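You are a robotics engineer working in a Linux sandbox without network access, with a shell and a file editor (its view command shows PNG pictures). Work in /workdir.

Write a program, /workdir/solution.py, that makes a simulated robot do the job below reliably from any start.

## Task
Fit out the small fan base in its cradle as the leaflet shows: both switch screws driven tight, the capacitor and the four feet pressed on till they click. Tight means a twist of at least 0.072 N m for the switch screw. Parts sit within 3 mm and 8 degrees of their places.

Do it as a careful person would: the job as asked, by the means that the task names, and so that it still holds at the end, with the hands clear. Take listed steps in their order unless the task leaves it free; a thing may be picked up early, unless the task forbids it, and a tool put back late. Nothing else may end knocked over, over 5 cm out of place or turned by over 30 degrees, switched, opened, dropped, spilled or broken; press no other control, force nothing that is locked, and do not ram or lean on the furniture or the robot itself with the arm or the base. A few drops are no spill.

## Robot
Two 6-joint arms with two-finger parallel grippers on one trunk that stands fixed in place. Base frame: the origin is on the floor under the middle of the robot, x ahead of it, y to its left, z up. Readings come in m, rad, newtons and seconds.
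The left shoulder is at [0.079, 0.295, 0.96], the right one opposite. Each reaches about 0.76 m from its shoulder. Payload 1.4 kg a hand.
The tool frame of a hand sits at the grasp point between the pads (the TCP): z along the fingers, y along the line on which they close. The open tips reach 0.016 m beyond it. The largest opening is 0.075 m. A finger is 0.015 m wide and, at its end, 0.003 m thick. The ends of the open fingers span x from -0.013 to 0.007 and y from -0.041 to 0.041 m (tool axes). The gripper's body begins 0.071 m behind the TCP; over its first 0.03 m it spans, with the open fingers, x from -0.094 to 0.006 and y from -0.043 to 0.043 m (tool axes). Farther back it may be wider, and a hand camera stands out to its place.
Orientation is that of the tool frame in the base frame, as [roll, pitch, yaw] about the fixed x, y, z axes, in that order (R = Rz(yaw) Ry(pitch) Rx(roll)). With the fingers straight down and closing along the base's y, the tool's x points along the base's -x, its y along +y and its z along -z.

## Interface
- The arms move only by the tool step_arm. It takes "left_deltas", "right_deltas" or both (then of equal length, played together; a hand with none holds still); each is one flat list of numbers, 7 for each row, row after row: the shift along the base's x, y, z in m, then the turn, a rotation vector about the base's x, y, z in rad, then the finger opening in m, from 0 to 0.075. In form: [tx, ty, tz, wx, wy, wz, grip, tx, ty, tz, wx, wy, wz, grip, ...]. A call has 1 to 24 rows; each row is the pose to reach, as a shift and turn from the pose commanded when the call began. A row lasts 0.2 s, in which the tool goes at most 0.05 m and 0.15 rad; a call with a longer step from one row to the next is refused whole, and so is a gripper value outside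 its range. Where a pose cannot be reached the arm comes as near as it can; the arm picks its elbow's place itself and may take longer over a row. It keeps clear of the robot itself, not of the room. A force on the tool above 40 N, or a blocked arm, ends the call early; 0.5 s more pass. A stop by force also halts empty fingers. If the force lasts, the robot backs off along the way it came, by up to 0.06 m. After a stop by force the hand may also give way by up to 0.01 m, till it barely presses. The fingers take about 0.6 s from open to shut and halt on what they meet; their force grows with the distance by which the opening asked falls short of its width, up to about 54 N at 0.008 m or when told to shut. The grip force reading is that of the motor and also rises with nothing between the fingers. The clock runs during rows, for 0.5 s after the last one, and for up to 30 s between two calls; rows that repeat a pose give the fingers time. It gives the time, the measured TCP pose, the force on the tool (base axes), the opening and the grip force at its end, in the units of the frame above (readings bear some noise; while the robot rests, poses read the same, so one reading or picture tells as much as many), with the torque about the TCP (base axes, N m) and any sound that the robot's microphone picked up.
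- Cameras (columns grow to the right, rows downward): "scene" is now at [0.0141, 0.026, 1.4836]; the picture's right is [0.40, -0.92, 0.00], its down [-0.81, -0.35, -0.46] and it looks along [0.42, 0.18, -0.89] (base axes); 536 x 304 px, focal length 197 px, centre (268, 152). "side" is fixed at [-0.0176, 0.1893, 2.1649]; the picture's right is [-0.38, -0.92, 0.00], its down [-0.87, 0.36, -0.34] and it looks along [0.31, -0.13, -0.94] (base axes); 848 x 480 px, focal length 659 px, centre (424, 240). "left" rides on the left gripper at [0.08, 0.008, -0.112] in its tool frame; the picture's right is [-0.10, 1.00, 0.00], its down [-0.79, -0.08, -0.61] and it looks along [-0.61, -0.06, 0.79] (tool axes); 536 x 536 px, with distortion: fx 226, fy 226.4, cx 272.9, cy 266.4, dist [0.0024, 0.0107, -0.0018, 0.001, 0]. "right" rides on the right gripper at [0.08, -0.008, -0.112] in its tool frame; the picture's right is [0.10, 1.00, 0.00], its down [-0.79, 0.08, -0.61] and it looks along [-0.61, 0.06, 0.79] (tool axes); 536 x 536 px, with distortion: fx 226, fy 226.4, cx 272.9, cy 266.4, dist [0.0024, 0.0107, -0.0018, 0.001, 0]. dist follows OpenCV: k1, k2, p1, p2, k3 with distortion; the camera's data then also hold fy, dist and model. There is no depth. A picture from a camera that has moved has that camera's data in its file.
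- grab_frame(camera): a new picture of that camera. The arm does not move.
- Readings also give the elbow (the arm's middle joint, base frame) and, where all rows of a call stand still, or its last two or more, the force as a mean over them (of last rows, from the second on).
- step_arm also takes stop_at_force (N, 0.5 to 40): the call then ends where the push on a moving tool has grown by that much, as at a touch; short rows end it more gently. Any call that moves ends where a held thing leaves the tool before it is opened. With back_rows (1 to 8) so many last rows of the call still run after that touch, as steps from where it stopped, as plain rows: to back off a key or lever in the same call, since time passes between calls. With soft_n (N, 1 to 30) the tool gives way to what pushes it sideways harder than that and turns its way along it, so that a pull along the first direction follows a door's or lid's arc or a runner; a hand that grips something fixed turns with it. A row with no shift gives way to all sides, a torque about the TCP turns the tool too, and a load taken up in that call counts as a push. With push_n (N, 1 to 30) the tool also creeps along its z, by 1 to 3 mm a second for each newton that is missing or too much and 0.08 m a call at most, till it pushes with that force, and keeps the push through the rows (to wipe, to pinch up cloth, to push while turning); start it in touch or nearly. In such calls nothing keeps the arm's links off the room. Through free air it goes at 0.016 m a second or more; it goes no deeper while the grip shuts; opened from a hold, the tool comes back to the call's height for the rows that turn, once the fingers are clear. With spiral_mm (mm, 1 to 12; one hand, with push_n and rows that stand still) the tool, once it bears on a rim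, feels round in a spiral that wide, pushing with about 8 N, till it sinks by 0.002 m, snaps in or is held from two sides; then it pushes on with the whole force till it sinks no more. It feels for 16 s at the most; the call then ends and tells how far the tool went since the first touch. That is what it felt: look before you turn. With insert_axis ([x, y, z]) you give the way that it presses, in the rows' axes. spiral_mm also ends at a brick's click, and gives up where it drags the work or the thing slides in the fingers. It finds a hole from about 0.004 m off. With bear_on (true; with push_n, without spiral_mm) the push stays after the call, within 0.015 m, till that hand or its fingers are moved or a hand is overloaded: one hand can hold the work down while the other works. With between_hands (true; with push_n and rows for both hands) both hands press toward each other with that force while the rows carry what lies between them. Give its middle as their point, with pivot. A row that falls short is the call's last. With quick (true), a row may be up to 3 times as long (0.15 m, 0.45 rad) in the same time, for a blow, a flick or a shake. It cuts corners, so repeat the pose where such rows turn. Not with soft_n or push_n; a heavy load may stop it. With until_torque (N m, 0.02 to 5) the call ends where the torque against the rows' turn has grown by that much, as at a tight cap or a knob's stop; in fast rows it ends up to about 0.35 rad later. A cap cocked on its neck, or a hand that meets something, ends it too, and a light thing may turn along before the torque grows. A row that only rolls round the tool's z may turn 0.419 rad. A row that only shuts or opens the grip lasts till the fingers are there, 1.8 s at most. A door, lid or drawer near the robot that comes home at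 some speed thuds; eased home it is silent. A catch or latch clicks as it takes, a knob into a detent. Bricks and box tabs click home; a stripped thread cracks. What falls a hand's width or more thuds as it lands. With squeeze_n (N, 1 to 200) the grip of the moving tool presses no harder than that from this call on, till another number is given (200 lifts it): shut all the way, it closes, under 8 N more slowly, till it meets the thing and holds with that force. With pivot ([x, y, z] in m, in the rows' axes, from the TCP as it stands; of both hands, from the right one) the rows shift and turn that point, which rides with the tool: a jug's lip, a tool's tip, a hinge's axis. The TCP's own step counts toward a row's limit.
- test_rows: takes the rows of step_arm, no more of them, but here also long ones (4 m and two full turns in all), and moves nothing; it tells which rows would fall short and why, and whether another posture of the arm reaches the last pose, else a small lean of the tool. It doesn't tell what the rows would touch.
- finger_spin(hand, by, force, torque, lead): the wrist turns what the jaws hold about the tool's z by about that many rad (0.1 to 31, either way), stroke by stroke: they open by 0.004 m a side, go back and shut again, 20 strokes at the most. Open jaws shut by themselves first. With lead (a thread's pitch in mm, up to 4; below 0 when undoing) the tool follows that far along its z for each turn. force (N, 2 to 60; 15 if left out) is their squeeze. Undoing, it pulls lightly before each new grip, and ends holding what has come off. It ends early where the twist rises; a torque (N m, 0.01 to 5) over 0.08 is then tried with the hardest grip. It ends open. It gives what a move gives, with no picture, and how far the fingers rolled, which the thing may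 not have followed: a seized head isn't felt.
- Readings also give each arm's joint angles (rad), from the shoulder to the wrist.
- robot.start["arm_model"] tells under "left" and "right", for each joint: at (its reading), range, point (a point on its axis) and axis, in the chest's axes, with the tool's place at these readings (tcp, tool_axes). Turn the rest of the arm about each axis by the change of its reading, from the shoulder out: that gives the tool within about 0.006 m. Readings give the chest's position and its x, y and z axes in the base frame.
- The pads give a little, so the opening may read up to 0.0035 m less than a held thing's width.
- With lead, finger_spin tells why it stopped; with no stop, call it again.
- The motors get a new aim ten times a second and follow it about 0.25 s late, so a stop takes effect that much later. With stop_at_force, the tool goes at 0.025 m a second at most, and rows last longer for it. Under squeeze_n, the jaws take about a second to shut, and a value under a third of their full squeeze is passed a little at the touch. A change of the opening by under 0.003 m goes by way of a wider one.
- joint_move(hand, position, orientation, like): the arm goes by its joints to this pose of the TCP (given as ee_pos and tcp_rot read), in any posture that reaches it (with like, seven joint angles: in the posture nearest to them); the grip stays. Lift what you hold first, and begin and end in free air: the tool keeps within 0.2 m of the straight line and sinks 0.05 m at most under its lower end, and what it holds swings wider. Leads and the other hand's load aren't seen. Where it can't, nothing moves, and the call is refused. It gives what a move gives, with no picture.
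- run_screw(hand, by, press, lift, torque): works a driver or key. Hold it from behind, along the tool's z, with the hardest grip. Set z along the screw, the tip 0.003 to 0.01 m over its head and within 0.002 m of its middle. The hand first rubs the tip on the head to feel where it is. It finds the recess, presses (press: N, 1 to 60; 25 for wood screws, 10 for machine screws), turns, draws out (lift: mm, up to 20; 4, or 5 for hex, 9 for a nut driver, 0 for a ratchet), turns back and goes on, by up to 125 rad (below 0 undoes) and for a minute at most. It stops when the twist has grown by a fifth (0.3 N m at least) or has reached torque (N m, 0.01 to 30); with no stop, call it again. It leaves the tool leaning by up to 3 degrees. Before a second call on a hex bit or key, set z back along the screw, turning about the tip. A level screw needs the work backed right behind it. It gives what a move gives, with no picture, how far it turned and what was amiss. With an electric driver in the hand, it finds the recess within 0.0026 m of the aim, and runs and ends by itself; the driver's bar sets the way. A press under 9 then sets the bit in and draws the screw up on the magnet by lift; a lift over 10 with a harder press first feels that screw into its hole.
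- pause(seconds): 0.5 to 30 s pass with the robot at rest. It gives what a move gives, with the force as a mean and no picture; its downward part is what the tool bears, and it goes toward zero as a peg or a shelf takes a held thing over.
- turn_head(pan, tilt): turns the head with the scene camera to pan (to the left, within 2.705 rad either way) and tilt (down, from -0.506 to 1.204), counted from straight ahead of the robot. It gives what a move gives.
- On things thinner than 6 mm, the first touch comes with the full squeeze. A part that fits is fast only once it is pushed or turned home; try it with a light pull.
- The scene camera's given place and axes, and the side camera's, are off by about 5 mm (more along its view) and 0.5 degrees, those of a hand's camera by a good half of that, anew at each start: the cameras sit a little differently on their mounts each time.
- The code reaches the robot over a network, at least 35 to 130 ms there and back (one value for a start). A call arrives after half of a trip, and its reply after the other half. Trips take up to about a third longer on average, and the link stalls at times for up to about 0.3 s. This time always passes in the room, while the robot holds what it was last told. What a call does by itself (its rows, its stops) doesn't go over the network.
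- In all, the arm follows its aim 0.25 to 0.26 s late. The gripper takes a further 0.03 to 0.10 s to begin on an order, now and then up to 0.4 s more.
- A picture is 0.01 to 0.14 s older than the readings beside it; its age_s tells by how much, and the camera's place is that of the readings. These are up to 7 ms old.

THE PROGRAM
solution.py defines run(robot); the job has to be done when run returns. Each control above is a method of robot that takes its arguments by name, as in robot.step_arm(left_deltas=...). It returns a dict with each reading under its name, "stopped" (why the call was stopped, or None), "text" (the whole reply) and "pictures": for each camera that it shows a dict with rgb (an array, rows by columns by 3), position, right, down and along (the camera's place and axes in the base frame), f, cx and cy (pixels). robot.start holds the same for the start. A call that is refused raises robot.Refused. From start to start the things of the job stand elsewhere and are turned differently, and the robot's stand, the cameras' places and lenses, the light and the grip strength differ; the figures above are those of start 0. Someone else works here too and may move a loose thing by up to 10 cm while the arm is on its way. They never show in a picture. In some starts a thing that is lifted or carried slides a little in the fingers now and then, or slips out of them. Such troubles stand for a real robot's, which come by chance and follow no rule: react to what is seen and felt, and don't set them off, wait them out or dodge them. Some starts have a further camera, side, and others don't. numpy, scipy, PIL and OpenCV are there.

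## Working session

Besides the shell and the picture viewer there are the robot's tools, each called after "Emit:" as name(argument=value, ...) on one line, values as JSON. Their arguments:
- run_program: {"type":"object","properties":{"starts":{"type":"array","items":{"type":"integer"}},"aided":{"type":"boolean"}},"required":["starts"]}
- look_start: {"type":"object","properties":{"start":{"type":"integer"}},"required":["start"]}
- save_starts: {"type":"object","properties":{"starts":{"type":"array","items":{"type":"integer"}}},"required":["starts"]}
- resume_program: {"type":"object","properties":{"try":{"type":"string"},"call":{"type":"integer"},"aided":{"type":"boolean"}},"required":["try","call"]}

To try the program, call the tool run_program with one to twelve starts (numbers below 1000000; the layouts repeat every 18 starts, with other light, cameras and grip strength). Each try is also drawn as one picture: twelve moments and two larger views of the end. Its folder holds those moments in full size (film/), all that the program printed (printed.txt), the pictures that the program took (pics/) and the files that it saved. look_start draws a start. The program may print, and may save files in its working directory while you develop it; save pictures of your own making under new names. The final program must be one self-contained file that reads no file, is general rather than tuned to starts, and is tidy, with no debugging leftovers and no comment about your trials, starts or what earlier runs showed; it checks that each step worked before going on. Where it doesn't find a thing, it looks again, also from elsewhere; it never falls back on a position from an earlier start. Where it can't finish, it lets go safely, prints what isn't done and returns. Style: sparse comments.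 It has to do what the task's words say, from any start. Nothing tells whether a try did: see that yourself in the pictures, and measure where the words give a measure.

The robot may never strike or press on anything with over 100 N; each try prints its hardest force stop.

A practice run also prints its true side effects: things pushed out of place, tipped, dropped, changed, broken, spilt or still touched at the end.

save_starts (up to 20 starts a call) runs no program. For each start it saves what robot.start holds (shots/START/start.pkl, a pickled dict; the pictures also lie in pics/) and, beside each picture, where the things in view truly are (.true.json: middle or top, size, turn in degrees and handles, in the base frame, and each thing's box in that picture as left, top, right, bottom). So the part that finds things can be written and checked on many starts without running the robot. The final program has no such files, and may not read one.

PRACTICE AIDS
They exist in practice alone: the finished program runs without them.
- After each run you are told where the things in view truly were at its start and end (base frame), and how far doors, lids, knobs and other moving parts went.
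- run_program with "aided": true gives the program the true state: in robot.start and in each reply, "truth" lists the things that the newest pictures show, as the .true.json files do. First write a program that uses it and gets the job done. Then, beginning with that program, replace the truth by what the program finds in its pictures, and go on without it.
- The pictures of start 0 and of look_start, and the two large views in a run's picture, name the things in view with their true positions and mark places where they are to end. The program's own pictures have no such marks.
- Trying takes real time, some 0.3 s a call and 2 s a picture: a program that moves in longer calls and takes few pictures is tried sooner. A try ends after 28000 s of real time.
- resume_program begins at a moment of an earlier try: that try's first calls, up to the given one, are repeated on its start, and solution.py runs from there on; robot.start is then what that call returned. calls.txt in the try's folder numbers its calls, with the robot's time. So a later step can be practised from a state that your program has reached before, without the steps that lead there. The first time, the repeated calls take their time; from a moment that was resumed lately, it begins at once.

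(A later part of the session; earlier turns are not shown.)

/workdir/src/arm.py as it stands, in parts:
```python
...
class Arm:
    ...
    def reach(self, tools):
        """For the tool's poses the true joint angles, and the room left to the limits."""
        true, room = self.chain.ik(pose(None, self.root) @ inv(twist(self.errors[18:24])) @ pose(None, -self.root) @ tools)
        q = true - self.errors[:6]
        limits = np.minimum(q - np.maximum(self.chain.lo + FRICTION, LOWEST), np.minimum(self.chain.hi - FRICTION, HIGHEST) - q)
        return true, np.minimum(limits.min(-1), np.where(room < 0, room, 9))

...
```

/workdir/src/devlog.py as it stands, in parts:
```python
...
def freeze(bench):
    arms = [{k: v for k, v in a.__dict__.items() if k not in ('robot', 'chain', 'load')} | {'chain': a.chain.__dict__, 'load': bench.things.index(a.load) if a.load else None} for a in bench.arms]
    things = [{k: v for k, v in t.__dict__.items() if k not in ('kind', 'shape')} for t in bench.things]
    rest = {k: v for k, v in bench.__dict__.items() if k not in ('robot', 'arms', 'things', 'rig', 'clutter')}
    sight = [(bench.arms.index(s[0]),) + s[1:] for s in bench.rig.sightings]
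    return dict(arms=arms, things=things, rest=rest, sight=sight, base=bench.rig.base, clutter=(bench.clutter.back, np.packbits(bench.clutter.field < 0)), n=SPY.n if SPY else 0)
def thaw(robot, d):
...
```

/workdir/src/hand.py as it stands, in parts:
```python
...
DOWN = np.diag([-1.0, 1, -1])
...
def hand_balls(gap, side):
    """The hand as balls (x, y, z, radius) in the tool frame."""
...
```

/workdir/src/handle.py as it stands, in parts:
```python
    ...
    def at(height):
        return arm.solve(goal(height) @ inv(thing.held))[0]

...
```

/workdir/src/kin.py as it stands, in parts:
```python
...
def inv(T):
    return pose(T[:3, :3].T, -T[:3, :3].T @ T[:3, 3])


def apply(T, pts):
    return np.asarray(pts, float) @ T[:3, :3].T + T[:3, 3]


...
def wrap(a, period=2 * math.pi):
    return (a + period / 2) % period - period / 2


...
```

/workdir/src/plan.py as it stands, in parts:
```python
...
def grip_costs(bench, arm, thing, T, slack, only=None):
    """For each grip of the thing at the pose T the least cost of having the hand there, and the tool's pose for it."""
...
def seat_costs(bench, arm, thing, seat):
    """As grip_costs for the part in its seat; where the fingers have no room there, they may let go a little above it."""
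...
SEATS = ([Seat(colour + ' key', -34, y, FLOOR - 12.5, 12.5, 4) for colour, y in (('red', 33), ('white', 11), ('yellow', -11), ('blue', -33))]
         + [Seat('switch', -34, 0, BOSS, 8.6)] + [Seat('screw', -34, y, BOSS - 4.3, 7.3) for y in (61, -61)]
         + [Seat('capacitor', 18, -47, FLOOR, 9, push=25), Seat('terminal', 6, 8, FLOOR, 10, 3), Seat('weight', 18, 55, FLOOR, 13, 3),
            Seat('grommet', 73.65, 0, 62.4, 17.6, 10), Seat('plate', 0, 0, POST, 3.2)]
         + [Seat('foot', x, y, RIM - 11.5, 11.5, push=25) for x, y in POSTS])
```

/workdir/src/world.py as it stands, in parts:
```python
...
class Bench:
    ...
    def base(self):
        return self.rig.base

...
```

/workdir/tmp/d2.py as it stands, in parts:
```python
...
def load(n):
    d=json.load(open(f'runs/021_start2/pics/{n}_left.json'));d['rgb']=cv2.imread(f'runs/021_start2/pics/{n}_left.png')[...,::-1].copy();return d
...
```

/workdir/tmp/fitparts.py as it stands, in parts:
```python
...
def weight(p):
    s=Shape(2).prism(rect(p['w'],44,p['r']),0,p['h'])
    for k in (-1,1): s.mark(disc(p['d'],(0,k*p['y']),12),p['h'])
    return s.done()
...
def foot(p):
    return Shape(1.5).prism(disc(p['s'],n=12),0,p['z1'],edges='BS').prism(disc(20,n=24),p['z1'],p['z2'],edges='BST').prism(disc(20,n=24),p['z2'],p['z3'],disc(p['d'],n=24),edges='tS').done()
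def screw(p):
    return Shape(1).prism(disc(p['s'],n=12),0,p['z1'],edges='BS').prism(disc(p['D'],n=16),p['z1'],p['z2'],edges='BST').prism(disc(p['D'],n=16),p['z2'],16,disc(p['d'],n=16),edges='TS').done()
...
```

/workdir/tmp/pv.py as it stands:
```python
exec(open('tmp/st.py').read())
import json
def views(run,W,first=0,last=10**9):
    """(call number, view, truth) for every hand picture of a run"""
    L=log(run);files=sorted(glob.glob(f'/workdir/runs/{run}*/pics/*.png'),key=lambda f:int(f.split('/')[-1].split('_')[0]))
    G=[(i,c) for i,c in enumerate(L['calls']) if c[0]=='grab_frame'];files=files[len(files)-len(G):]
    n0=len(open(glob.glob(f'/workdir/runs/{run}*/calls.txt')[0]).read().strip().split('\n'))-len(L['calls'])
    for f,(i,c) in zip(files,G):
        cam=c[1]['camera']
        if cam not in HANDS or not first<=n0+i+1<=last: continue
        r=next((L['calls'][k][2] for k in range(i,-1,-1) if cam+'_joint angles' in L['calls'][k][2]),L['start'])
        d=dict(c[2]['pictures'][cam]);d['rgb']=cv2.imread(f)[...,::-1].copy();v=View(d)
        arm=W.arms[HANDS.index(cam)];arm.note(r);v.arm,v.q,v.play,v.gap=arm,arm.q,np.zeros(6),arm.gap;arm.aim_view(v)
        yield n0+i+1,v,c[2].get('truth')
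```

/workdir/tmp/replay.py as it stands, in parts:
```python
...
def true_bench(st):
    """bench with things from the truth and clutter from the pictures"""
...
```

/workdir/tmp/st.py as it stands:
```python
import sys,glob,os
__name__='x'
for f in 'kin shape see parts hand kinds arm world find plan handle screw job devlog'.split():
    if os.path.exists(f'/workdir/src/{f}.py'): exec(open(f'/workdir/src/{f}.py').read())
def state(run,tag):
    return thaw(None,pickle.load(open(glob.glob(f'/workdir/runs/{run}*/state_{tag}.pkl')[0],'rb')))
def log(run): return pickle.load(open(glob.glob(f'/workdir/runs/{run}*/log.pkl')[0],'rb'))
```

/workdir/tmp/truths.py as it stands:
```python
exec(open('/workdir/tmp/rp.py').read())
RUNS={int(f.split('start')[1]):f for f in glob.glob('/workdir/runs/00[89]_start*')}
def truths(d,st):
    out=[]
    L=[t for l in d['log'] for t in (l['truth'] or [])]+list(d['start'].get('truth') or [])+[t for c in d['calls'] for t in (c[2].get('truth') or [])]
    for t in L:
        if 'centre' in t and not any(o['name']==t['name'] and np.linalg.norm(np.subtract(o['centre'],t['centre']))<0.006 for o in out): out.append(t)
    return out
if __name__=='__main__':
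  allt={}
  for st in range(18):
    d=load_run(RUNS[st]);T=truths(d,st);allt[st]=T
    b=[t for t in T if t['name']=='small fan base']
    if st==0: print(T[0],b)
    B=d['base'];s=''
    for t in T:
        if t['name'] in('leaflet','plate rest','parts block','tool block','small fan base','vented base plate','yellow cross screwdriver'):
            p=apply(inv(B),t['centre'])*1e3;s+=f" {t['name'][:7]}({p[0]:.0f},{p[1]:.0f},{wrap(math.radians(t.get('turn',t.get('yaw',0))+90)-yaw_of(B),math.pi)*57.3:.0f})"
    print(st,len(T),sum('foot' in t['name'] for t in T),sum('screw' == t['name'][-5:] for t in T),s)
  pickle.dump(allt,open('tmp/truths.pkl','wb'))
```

```bash
cd /workdir; cat tmp/replay.py; cat tmp/orb.py | head -50; ls shots; python - <<'E'
import json,glob
for f in sorted(glob.glob('/workdir/shots/0/*/*.true.json')+glob.glob('/workdir/shots/0/*.true.json')): print(f)
E
```

```text
import os;os.environ['SRC']='kin shape see parts hand kinds arm world find plan'
__name__='x'
exec(open('/workdir/tmp/truths.py').read())
TR=pickle.load(open('tmp/truths.pkl','rb'))
SHORT={'ballast weight':'weight','cord grommet':'grommet','piano switch':'switch','push-in foot':'foot','run capacitor':'capacitor','switch screw':'screw','terminal block':'terminal','vented base plate':'plate','yellow cross screwdriver':'driver'}
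def short(n): return SHORT.get(n,n.replace('piano ',''))
def true_base(st):
    t=[t for t in TR[st] if t['name']=='small fan base'][0];return flat(t['centre'][0],t['centre'][1],TABLE,math.radians(t['yaw']+90))
def true_bench(st):
    """bench with things from the truth and clutter from the pictures"""
    d=load_run(RUNS[st]);W=bench_of(d);M=W.base@inv(true_base(st));views=[]
    F=pickle.load(open(f'tmp/found{st}.pkl','rb'))[0]
    for t in TR[st]:
        n=short(t['name'])
        if n in KINDS:
            k=KINDS[n];r={58:1,90:2,180:3,78:1}.get(t['tilt'],0);c=apply(M,t['centre'])
            th=Thing(n,flat(c[0],c[1],TABLE,math.radians(t['yaw']+90)+yaw_of(M))@k.rests[r],r);W.things.append(th)
    for n,r,T in F:
        if n in('driver','tool block','parts block') and not any(t.name==n for t in W.things): W.things.append(Thing(n,T,0))
    for l in d['log']:
        v=View(pic_of(d,l['call']));v.arm=W.arms[HANDS.index(l['arm'])];v.q,v.play,v.gap=l['q'],l['play'],l['gap'];v.beside=(flat(0,0,3),0.075);W.dress(v);views.append(v)
    W.clutter=Clutter(W.base,[(v,screened(W,v,True)) for v in views]);W.ceiling=TABLE
    W.front=min(apply(inv(W.base),t.at)[0] for t in W.things)
    return W
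exec(open('/workdir/tmp/replay.py').read())
AZ=np.radians(np.arange(0,360,3));RZ=np.array([flat(0,0,0,a) for a in AZ])
def run_len(ok):
    if ok.all(): return 360
    k=np.argmin(ok);o=np.roll(ok,-k);best=c=0
    for x in o: c=c+1 if x else 0;best=max(best,c)
    return max(best-1,0)*3
def feas(W,a,T,G,q2,but=None):
    tools=T@RZ@G;q,room=a.reach(tools);ok=(room>0.02)&(q[:,2]>q2)
    if ok.any(): ok[ok]=W.room(a,tools[ok],hand_balls(23,a.side),but=but,alone=True)>0.003
    return ok
AL=(0,20,35,50,60,70,80,90,-90,-70,-50)
for st in map(int,sys.argv[1:]):
    W=true_bench(st);dr=[t for t in W.things if t.name=='driver']
    if not dr: print(st,'no driver');continue
    dr=dr[0];W.things.append(Thing('switch',W.base@SEATS[4].T,0))
    print(st,'base',(W.base[:2,3]*1e3).round(),'driver',(dr.T[:2,3]*1e3).round())
    for a in W.arms:
        s=''
        for al in AL:
            best=None
            for h in (0.085,0.12):
                G=pose(rot(-EY*math.radians(al))@DOWN,(0,0,h));D=pose(None,dr.T[:3,3])
                sw=[run_len(feas(W,a,W.base@flat(-0.034,y,0.062),G,0.6)) for y in (0.061,-0.061)]
                tk=(feas(W,a,D,G,0.5,dr)&feas(W,a,shifted(D,EZ*0.05),G,0.5,dr)).any()
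                c=(min(sw)+sum(sw)/9+20*tk,'%d%s:%d/%d%s'%(al,'lh'[h>0.1],*sw,'T'*int(tk)),max(sw)+tk)
                best=max(best or c,c)
            if best[2]: s+=' '+best[1]
        print('   ',a.name[0],s)
0
1
10
11
12
13
14
15
16
17
2
3
4
5
6
7
8
9
/workdir/shots/0/pics/000_left.true.json
/workdir/shots/0/pics/000_right.true.json
/workdir/shots/0/pics/000_scene.true.json
/workdir/shots/0/pics/000_side.true.json
```

```bash
cd /workdir; cat > tmp/g1.py <<'E'
exec(open('/workdir/tmp/replay.py').read())
import time
for st in map(int,sys.argv[1:]):
    W=true_bench(st);pickle.dump(freeze(W),open(f'tmp/tb{st}.pkl','wb')) if 'freeze' in globals() else None
    out=[];used=[]
    for seat in SEATS:
        L=[t for t in W.things if t.name==seat.name and not t.fitted]
        if not L: out.append('NO '+seat.name);continue
        t=min(L,key=lambda t:np.linalg.norm(t.at-apply(W.base,seat.T[:3,3])))
        G,w,own=t.kind.grips
        here=np.array([grip_costs(W,a,t,t.T,0.009)[0] for a in W.arms])+own
        there=np.array([seat_costs(W,a,t,seat)[0] for a in W.arms])
        d=(here+there).min()
        if d>6:
            p=apply(inv(W.base),t.at)*1e3
            f=lambda x:'/'.join('-' if not np.isfinite(v) else '%.0f'%v for v in x.min(1))
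            out.append('%s%s(%d,%d) t%s s%s%s'%(t.name.replace(' key','K'),'*'*(t.rest>0),p[0],p[1],f(here),f(there),' d%.0f'%d if np.isfinite(d) else ''))
        t.T,t.fitted=W.base@seat.T,True
    print(st,'; '.join(out))
E
sed -i "s/os.environ\['SRC'\]='kin shape see parts hand kinds arm world find plan'/os.environ['SRC']='kin shape see parts hand kinds arm world find plan devlog'/" tmp/replay.py
(timeout 560 python tmp/g1.py 0 1 2 3 4 5 6 7 8 > tmp/o1.txt 2>&1 &) ; timeout 560 python tmp/g1.py 9 10 11 12 13 14 15 16 17 > tmp/o2.txt 2>&1; sleep 5; cat tmp/o1.txt tmp/o2.txt
```

```text
0 screw(130,-111) t-/- s0/1; foot(87,-221) t-/1 s1/-
1 yellowK(5,132) t-/- s0/2; terminal(-43,-329) t-/0 s0/-; grommet(95,128) t-/- s2/-
2 
3 weight(83,-178) t-/1 s0/-; foot(102,-64) t-/- s0/-
4 redK(130,111) t-/- s0/2; yellowK(115,-63) t-/- s0/1; foot(119,-123) t-/2 s0/-
5 terminal(124,-154) t-/- s2/4; weight(57,-178) t-/1 s1/-; grommet(-40,138) t0/- s5/-
6 
7 weight(77,-195) t-/3 s1/-; foot*(69,-154) t-/- s1/-; foot(124,-149) t-/- s2/3; foot*(68,-315) t-/2 s0/1
8 screw*(-160,-285) t2/1 s0/1; weight(86,-172) t-/- s1/-; grommet(-176,86) t0/- s2/-; foot(30,-159) t-/1 s1/2 d7
9 
10 redK(-102,-48) t-/- s5/-; whiteK(-101,229) t0/- s1/- d7; blueK(-197,201) t0/- s-/-; capacitor(-209,-66) t0/0 s2/3; weight(65,-173) t-/3 s1/-; grommet(-156,151) t-/- s4/-; foot*(-61,-130) t-/1 s2/-
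11 redK(126,91) t2/- s0/-; foot(121,-12) t-/- s0/-
12 blueK(109,72) t-/- s0/1
13 yellowK(97,137) t-/- s1/-; screw(106,-46) t-/- s1/-; weight(105,-161) t-/- s1/-; plate(-7,255) t1/- s1/4
14 
15 weight(120,-20) t-/- s1/-
16 redK(107,-89) t-/2 s0/1; screw(136,-50) t-/- s1/0; weight(77,-199) t-/1 s0/2
17 screw*(-89,-127) t-/1 s1/1; weight(80,-194) t-/1 s1/3
```

```bash
cd /workdir; cat > tmp/g2.py <<'E'
exec(open('tmp/st.py').read())
def tb(st): return thaw(None,pickle.load(open(f'tmp/tb{st}.pkl','rb')))
f=lambda x:'/'.join('-' if not np.isfinite(v) else '%.1f'%v for v in x.min(1))
for st in range(18):
    W=tb(st)
    for t in list(W.things):
        if 'block' in t.name or t.name=='driver': continue
        G,w,own=t.kind.grips
        c=lambda:np.array([grip_costs(W,a,t,t.T,0.009)[0] for a in W.arms])+own
        a=c()
        if a.min()>4:
            cl,W.clutter=W.clutter,None;b=c();th,W.things=W.things,[t];d=c();rig,W.rig=W.rig,None;e=c();W.clutter,W.things,W.rig=cl,th,rig
            p=apply(inv(W.base),t.at)*1e3
            near=sorted((np.linalg.norm((o.at-t.at)[:2])*1e3,o.name) for o in W.things if o is not t)[0]
            print(st,t.name,t.rest,p[:2].round(),'r',[round(np.linalg.norm((t.at-x.root)[:2])*1e3) for x in W.arms],f(a),'noclut',f(b),'nothings',f(d),'free',f(e),'%.0f %s'%near)
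E
python tmp/g2.py
```

```text
0 screw 0 [ 130. -111.] r [687, 715] -/- noclut -/- nothings -/- free 2.4/6.9 59 screw
1 yellow key 0 [  6. 132.] r [508, 761] -/- noclut 1.3/- nothings 1.3/- free 0.1/- 90 grommet
1 grommet 0 [ 96. 129.] r [598, 821] -/- noclut -/- nothings -/- free 1.2/- 90 yellow key
3 foot 0 [103. -64.] r [612, 676] -/- noclut -/- nothings -/- free 1.2/2.1 117 weight
4 red key 0 [131. 112.] r [605, 804] -/- noclut -/- nothings -/- free 1.2/- 146 plate
4 yellow key 0 [116. -64.] r [630, 683] -/- noclut -/- nothings -/- free 2.2/2.2 60 foot
5 terminal 0 [ 124. -154.] r [792, 703] -/- noclut -/- nothings -/- free -/- 71 weight
7 foot 0 [ 124. -149.] r [736, 733] -/- noclut -/- nothings -/- free -/- 55 foot
7 foot 1 [  69. -154.] r [689, 680] -/- noclut -/- nothings -/- free 2.2/- 42 weight
8 weight 0 [  87. -172.] r [679, 644] -/- noclut -/1.7 nothings -/1.7 free 3.1/1.7 57 foot
10 red key 0 [-102.  -48.] r [532, 571] -/- noclut 1.0/1.0 nothings 1.0/1.0 free 0.3/1.0 51 switch
10 grommet 0 [-156.  151.] r [415, 674] -/- noclut 0.1/- nothings 0.1/4.2 free 0.1/4.2 65 blue key
11 foot 0 [121. -12.] r [596, 745] -/- noclut -/- nothings -/- free 1.1/- 103 red key
12 blue key 0 [109.  72.] r [591, 731] -/- noclut -/- nothings -/- free 1.1/- 228 screw
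13 yellow key 0 [ 98. 138.] r [648, 863] -/- noclut -/- nothings -/- free 1.8/- 158 plate
13 weight 0 [ 106. -162.] r [730, 706] -/- noclut -/- nothings -/3.6 free -/3.6 55 foot
13 screw 0 [107. -47.] r [688, 759] -/- noclut -/- nothings -/- free 2.6/- 115 weight
15 weight 0 [120. -20.] r [651, 755] -/- noclut -/- nothings -/- free 2.1/- 163 foot
16 screw 0 [137. -51.] r [682, 669] -/- noclut -/- nothings -/4.1 free 2.3/2.0 49 red key
```

```bash
cd /workdir; cat > tmp/g3.py <<'E'
exec(open('tmp/st.py').read())
def tb(st): return thaw(None,pickle.load(open(f'tmp/tb{st}.pkl','rb')))
HARD=[(0,130,-111),(1,96,129),(3,103,-64),(4,131,112),(4,116,-64),(5,124,-154),(7,124,-149),(7,69,-154),(8,87,-172),(11,121,-12),(12,109,72),(13,98,138),(13,106,-162),(13,107,-47),(15,120,-20),(16,137,-51)]
rng=np.random.default_rng(0)
for st,x,y in HARD:
    W=tb(st);W.clutter=None;t=min(W.things,key=lambda t:np.linalg.norm(apply(inv(W.base),t.at)[:2]*1e3-(x,y)));W.things=[t]
    pts=apply(t.T,t.shape.hull);top=pts[:,2].max();res=[]
    for a in W.arms:
        n=150000;u=rng.uniform
        head=math.atan2(*(t.at-a.root)[1::-1])
        ang=np.c_[head+u(-2.6,2.6,n),u(-1.2,1.2,n),u(-0.9,0.9,n)]
        R=Rotation.from_euler('ZYX',ang).as_matrix()@DOWN
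        point=np.r_[t.at[:2],top-0.003]+(u(-1,1,(n,3))*(1,1,0))*(0.001 if t.name=='screw' else 0.004)
        T=np.tile(np.eye(4),(n,1,1));T[:,:3,:3]=R;T[:,:3,3]=point-R@np.array([0.0,0,0.0135])
        q,room=a.reach(T);ok=np.nonzero(room>0.01)[0]
        ok=ok[np.argsort(abs(ang[ok,2]))][:6000]
        if not len(ok): res.append('out');continue
        hi=pts[pts[:,2]>top-0.012];w=np.ptp(R[ok][:,:,1]@hi.T,axis=1)*1e3;cl=np.zeros(len(ok))
        for g in np.unique(np.ceil(w/3)*3):
            m=np.ceil(w/3)*3==g;cl[m]=W.room(a,T[ok[m]],hand_balls(int(g)+4,a.side),but=t,alone=True)
        good=ok[cl>0.002]
        if len(good):
            k=good[0];res.append('roll %.0f lean %.0f yaw %.0f q2 %.2f (%d; best clear %.0f)'%(*np.degrees([ang[k,2],-ang[k,1],wrap(ang[k,0]-head)]),q[k,2],len(good),cl.max()*1e3))
        else: res.append('clear %.1f'%(cl.max()*1e3))
    print(st,t.name,(x,y),res,flush=True)
E
python tmp/g3.py
```

```text
0 screw (130, -111) ['clear -4.0', 'roll 11 lean 54 yaw -17 q2 0.46 (474; best clear 5)']
1 grommet (96, 129) ['roll 0 lean -38 yaw 123 q2 0.79 (191; best clear 5)', 'out']
3 foot (103, -64) ['clear -2.2', 'clear -2.0']
4 red key (131, 112) ['roll 0 lean 38 yaw -28 q2 1.00 (1813; best clear 16)', 'out']
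4 yellow key (116, -64) ['clear -0.2', 'roll -14 lean 54 yaw 55 q2 0.56 (10; best clear 3)']
5 terminal (124, -154) ['out', 'roll 0 lean 54 yaw -10 q2 0.56 (81; best clear 5)']
7 foot (124, -149) ['clear 0.9', 'roll -33 lean 53 yaw 49 q2 0.51 (226; best clear 10)']
7 foot (69, -154) ['roll -0 lean 54 yaw 28 q2 0.65 (262; best clear 10)', 'roll -0 lean 50 yaw -21 q2 0.61 (2436; best clear 13)']
8 weight (87, -172) ['roll 0 lean 52 yaw 18 q2 0.72 (115; best clear 8)', 'roll 0 lean 51 yaw -34 q2 0.99 (2438; best clear 10)']
11 foot (121, -12) ['roll -0 lean 27 yaw 12 q2 0.61 (40; best clear 9)', 'clear -9.2']
12 blue key (109, 72) ['roll -3 lean 57 yaw -52 q2 0.97 (7; best clear 4)', 'clear -6.5']
13 yellow key (98, 138) ['roll 0 lean 41 yaw -12 q2 0.72 (1653; best clear 12)', 'out']
13 weight (106, -162) ['clear -3.6', 'roll -0 lean 52 yaw 5 q2 0.60 (274; best clear 9)']
13 screw (107, -47) ['clear -3.7', 'clear -39.7']
15 weight (120, -20) ['clear -0.5', 'clear -22.2']
16 screw (137, -51) ['clear -2.6', 'roll 1 lean 52 yaw 38 q2 0.48 (13; best clear 4)']
```

```bash
cd /workdir
grep -n "plate\|foot" runs/017_start14/log.txt | cut -c1-150 | head -12; ls runs/017_start14/state*; cat > tmp/d4.py <<'E'
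exec(open('tmp/pv.py').read())
W=thaw(None,pickle.load(open(sorted(glob.glob('runs/017_start14/state*'))[0],'rb')))
V=list(views('017_start14',W,int(sys.argv[1]),int(sys.argv[2])))
print([(n,v.arm.name[0]) for n,v,t in V])
E
python tmp/d4.py 300 2000
```

```text
1:50 91s search [('red key', 0, 8.9), ('terminal', 0, 8.7), ('screw', 0, 8.6), ('capacitor', 0, 8.4), ('tool block', 0, 8.3), ('yellow key', 0, 6.8), 
2:50 91s search [('red key', 0, 8.9), ('terminal', 0, 8.7), ('screw', 0, 8.6), ('capacitor', 0, 8.4), ('tool block', 0, 8.3), ('yellow key', 0, 6.8), 
runs/017_start14/state_4.pkl
runs/017_start14/state_5.pkl
runs/017_start14/state_survey.pkl
[]
```

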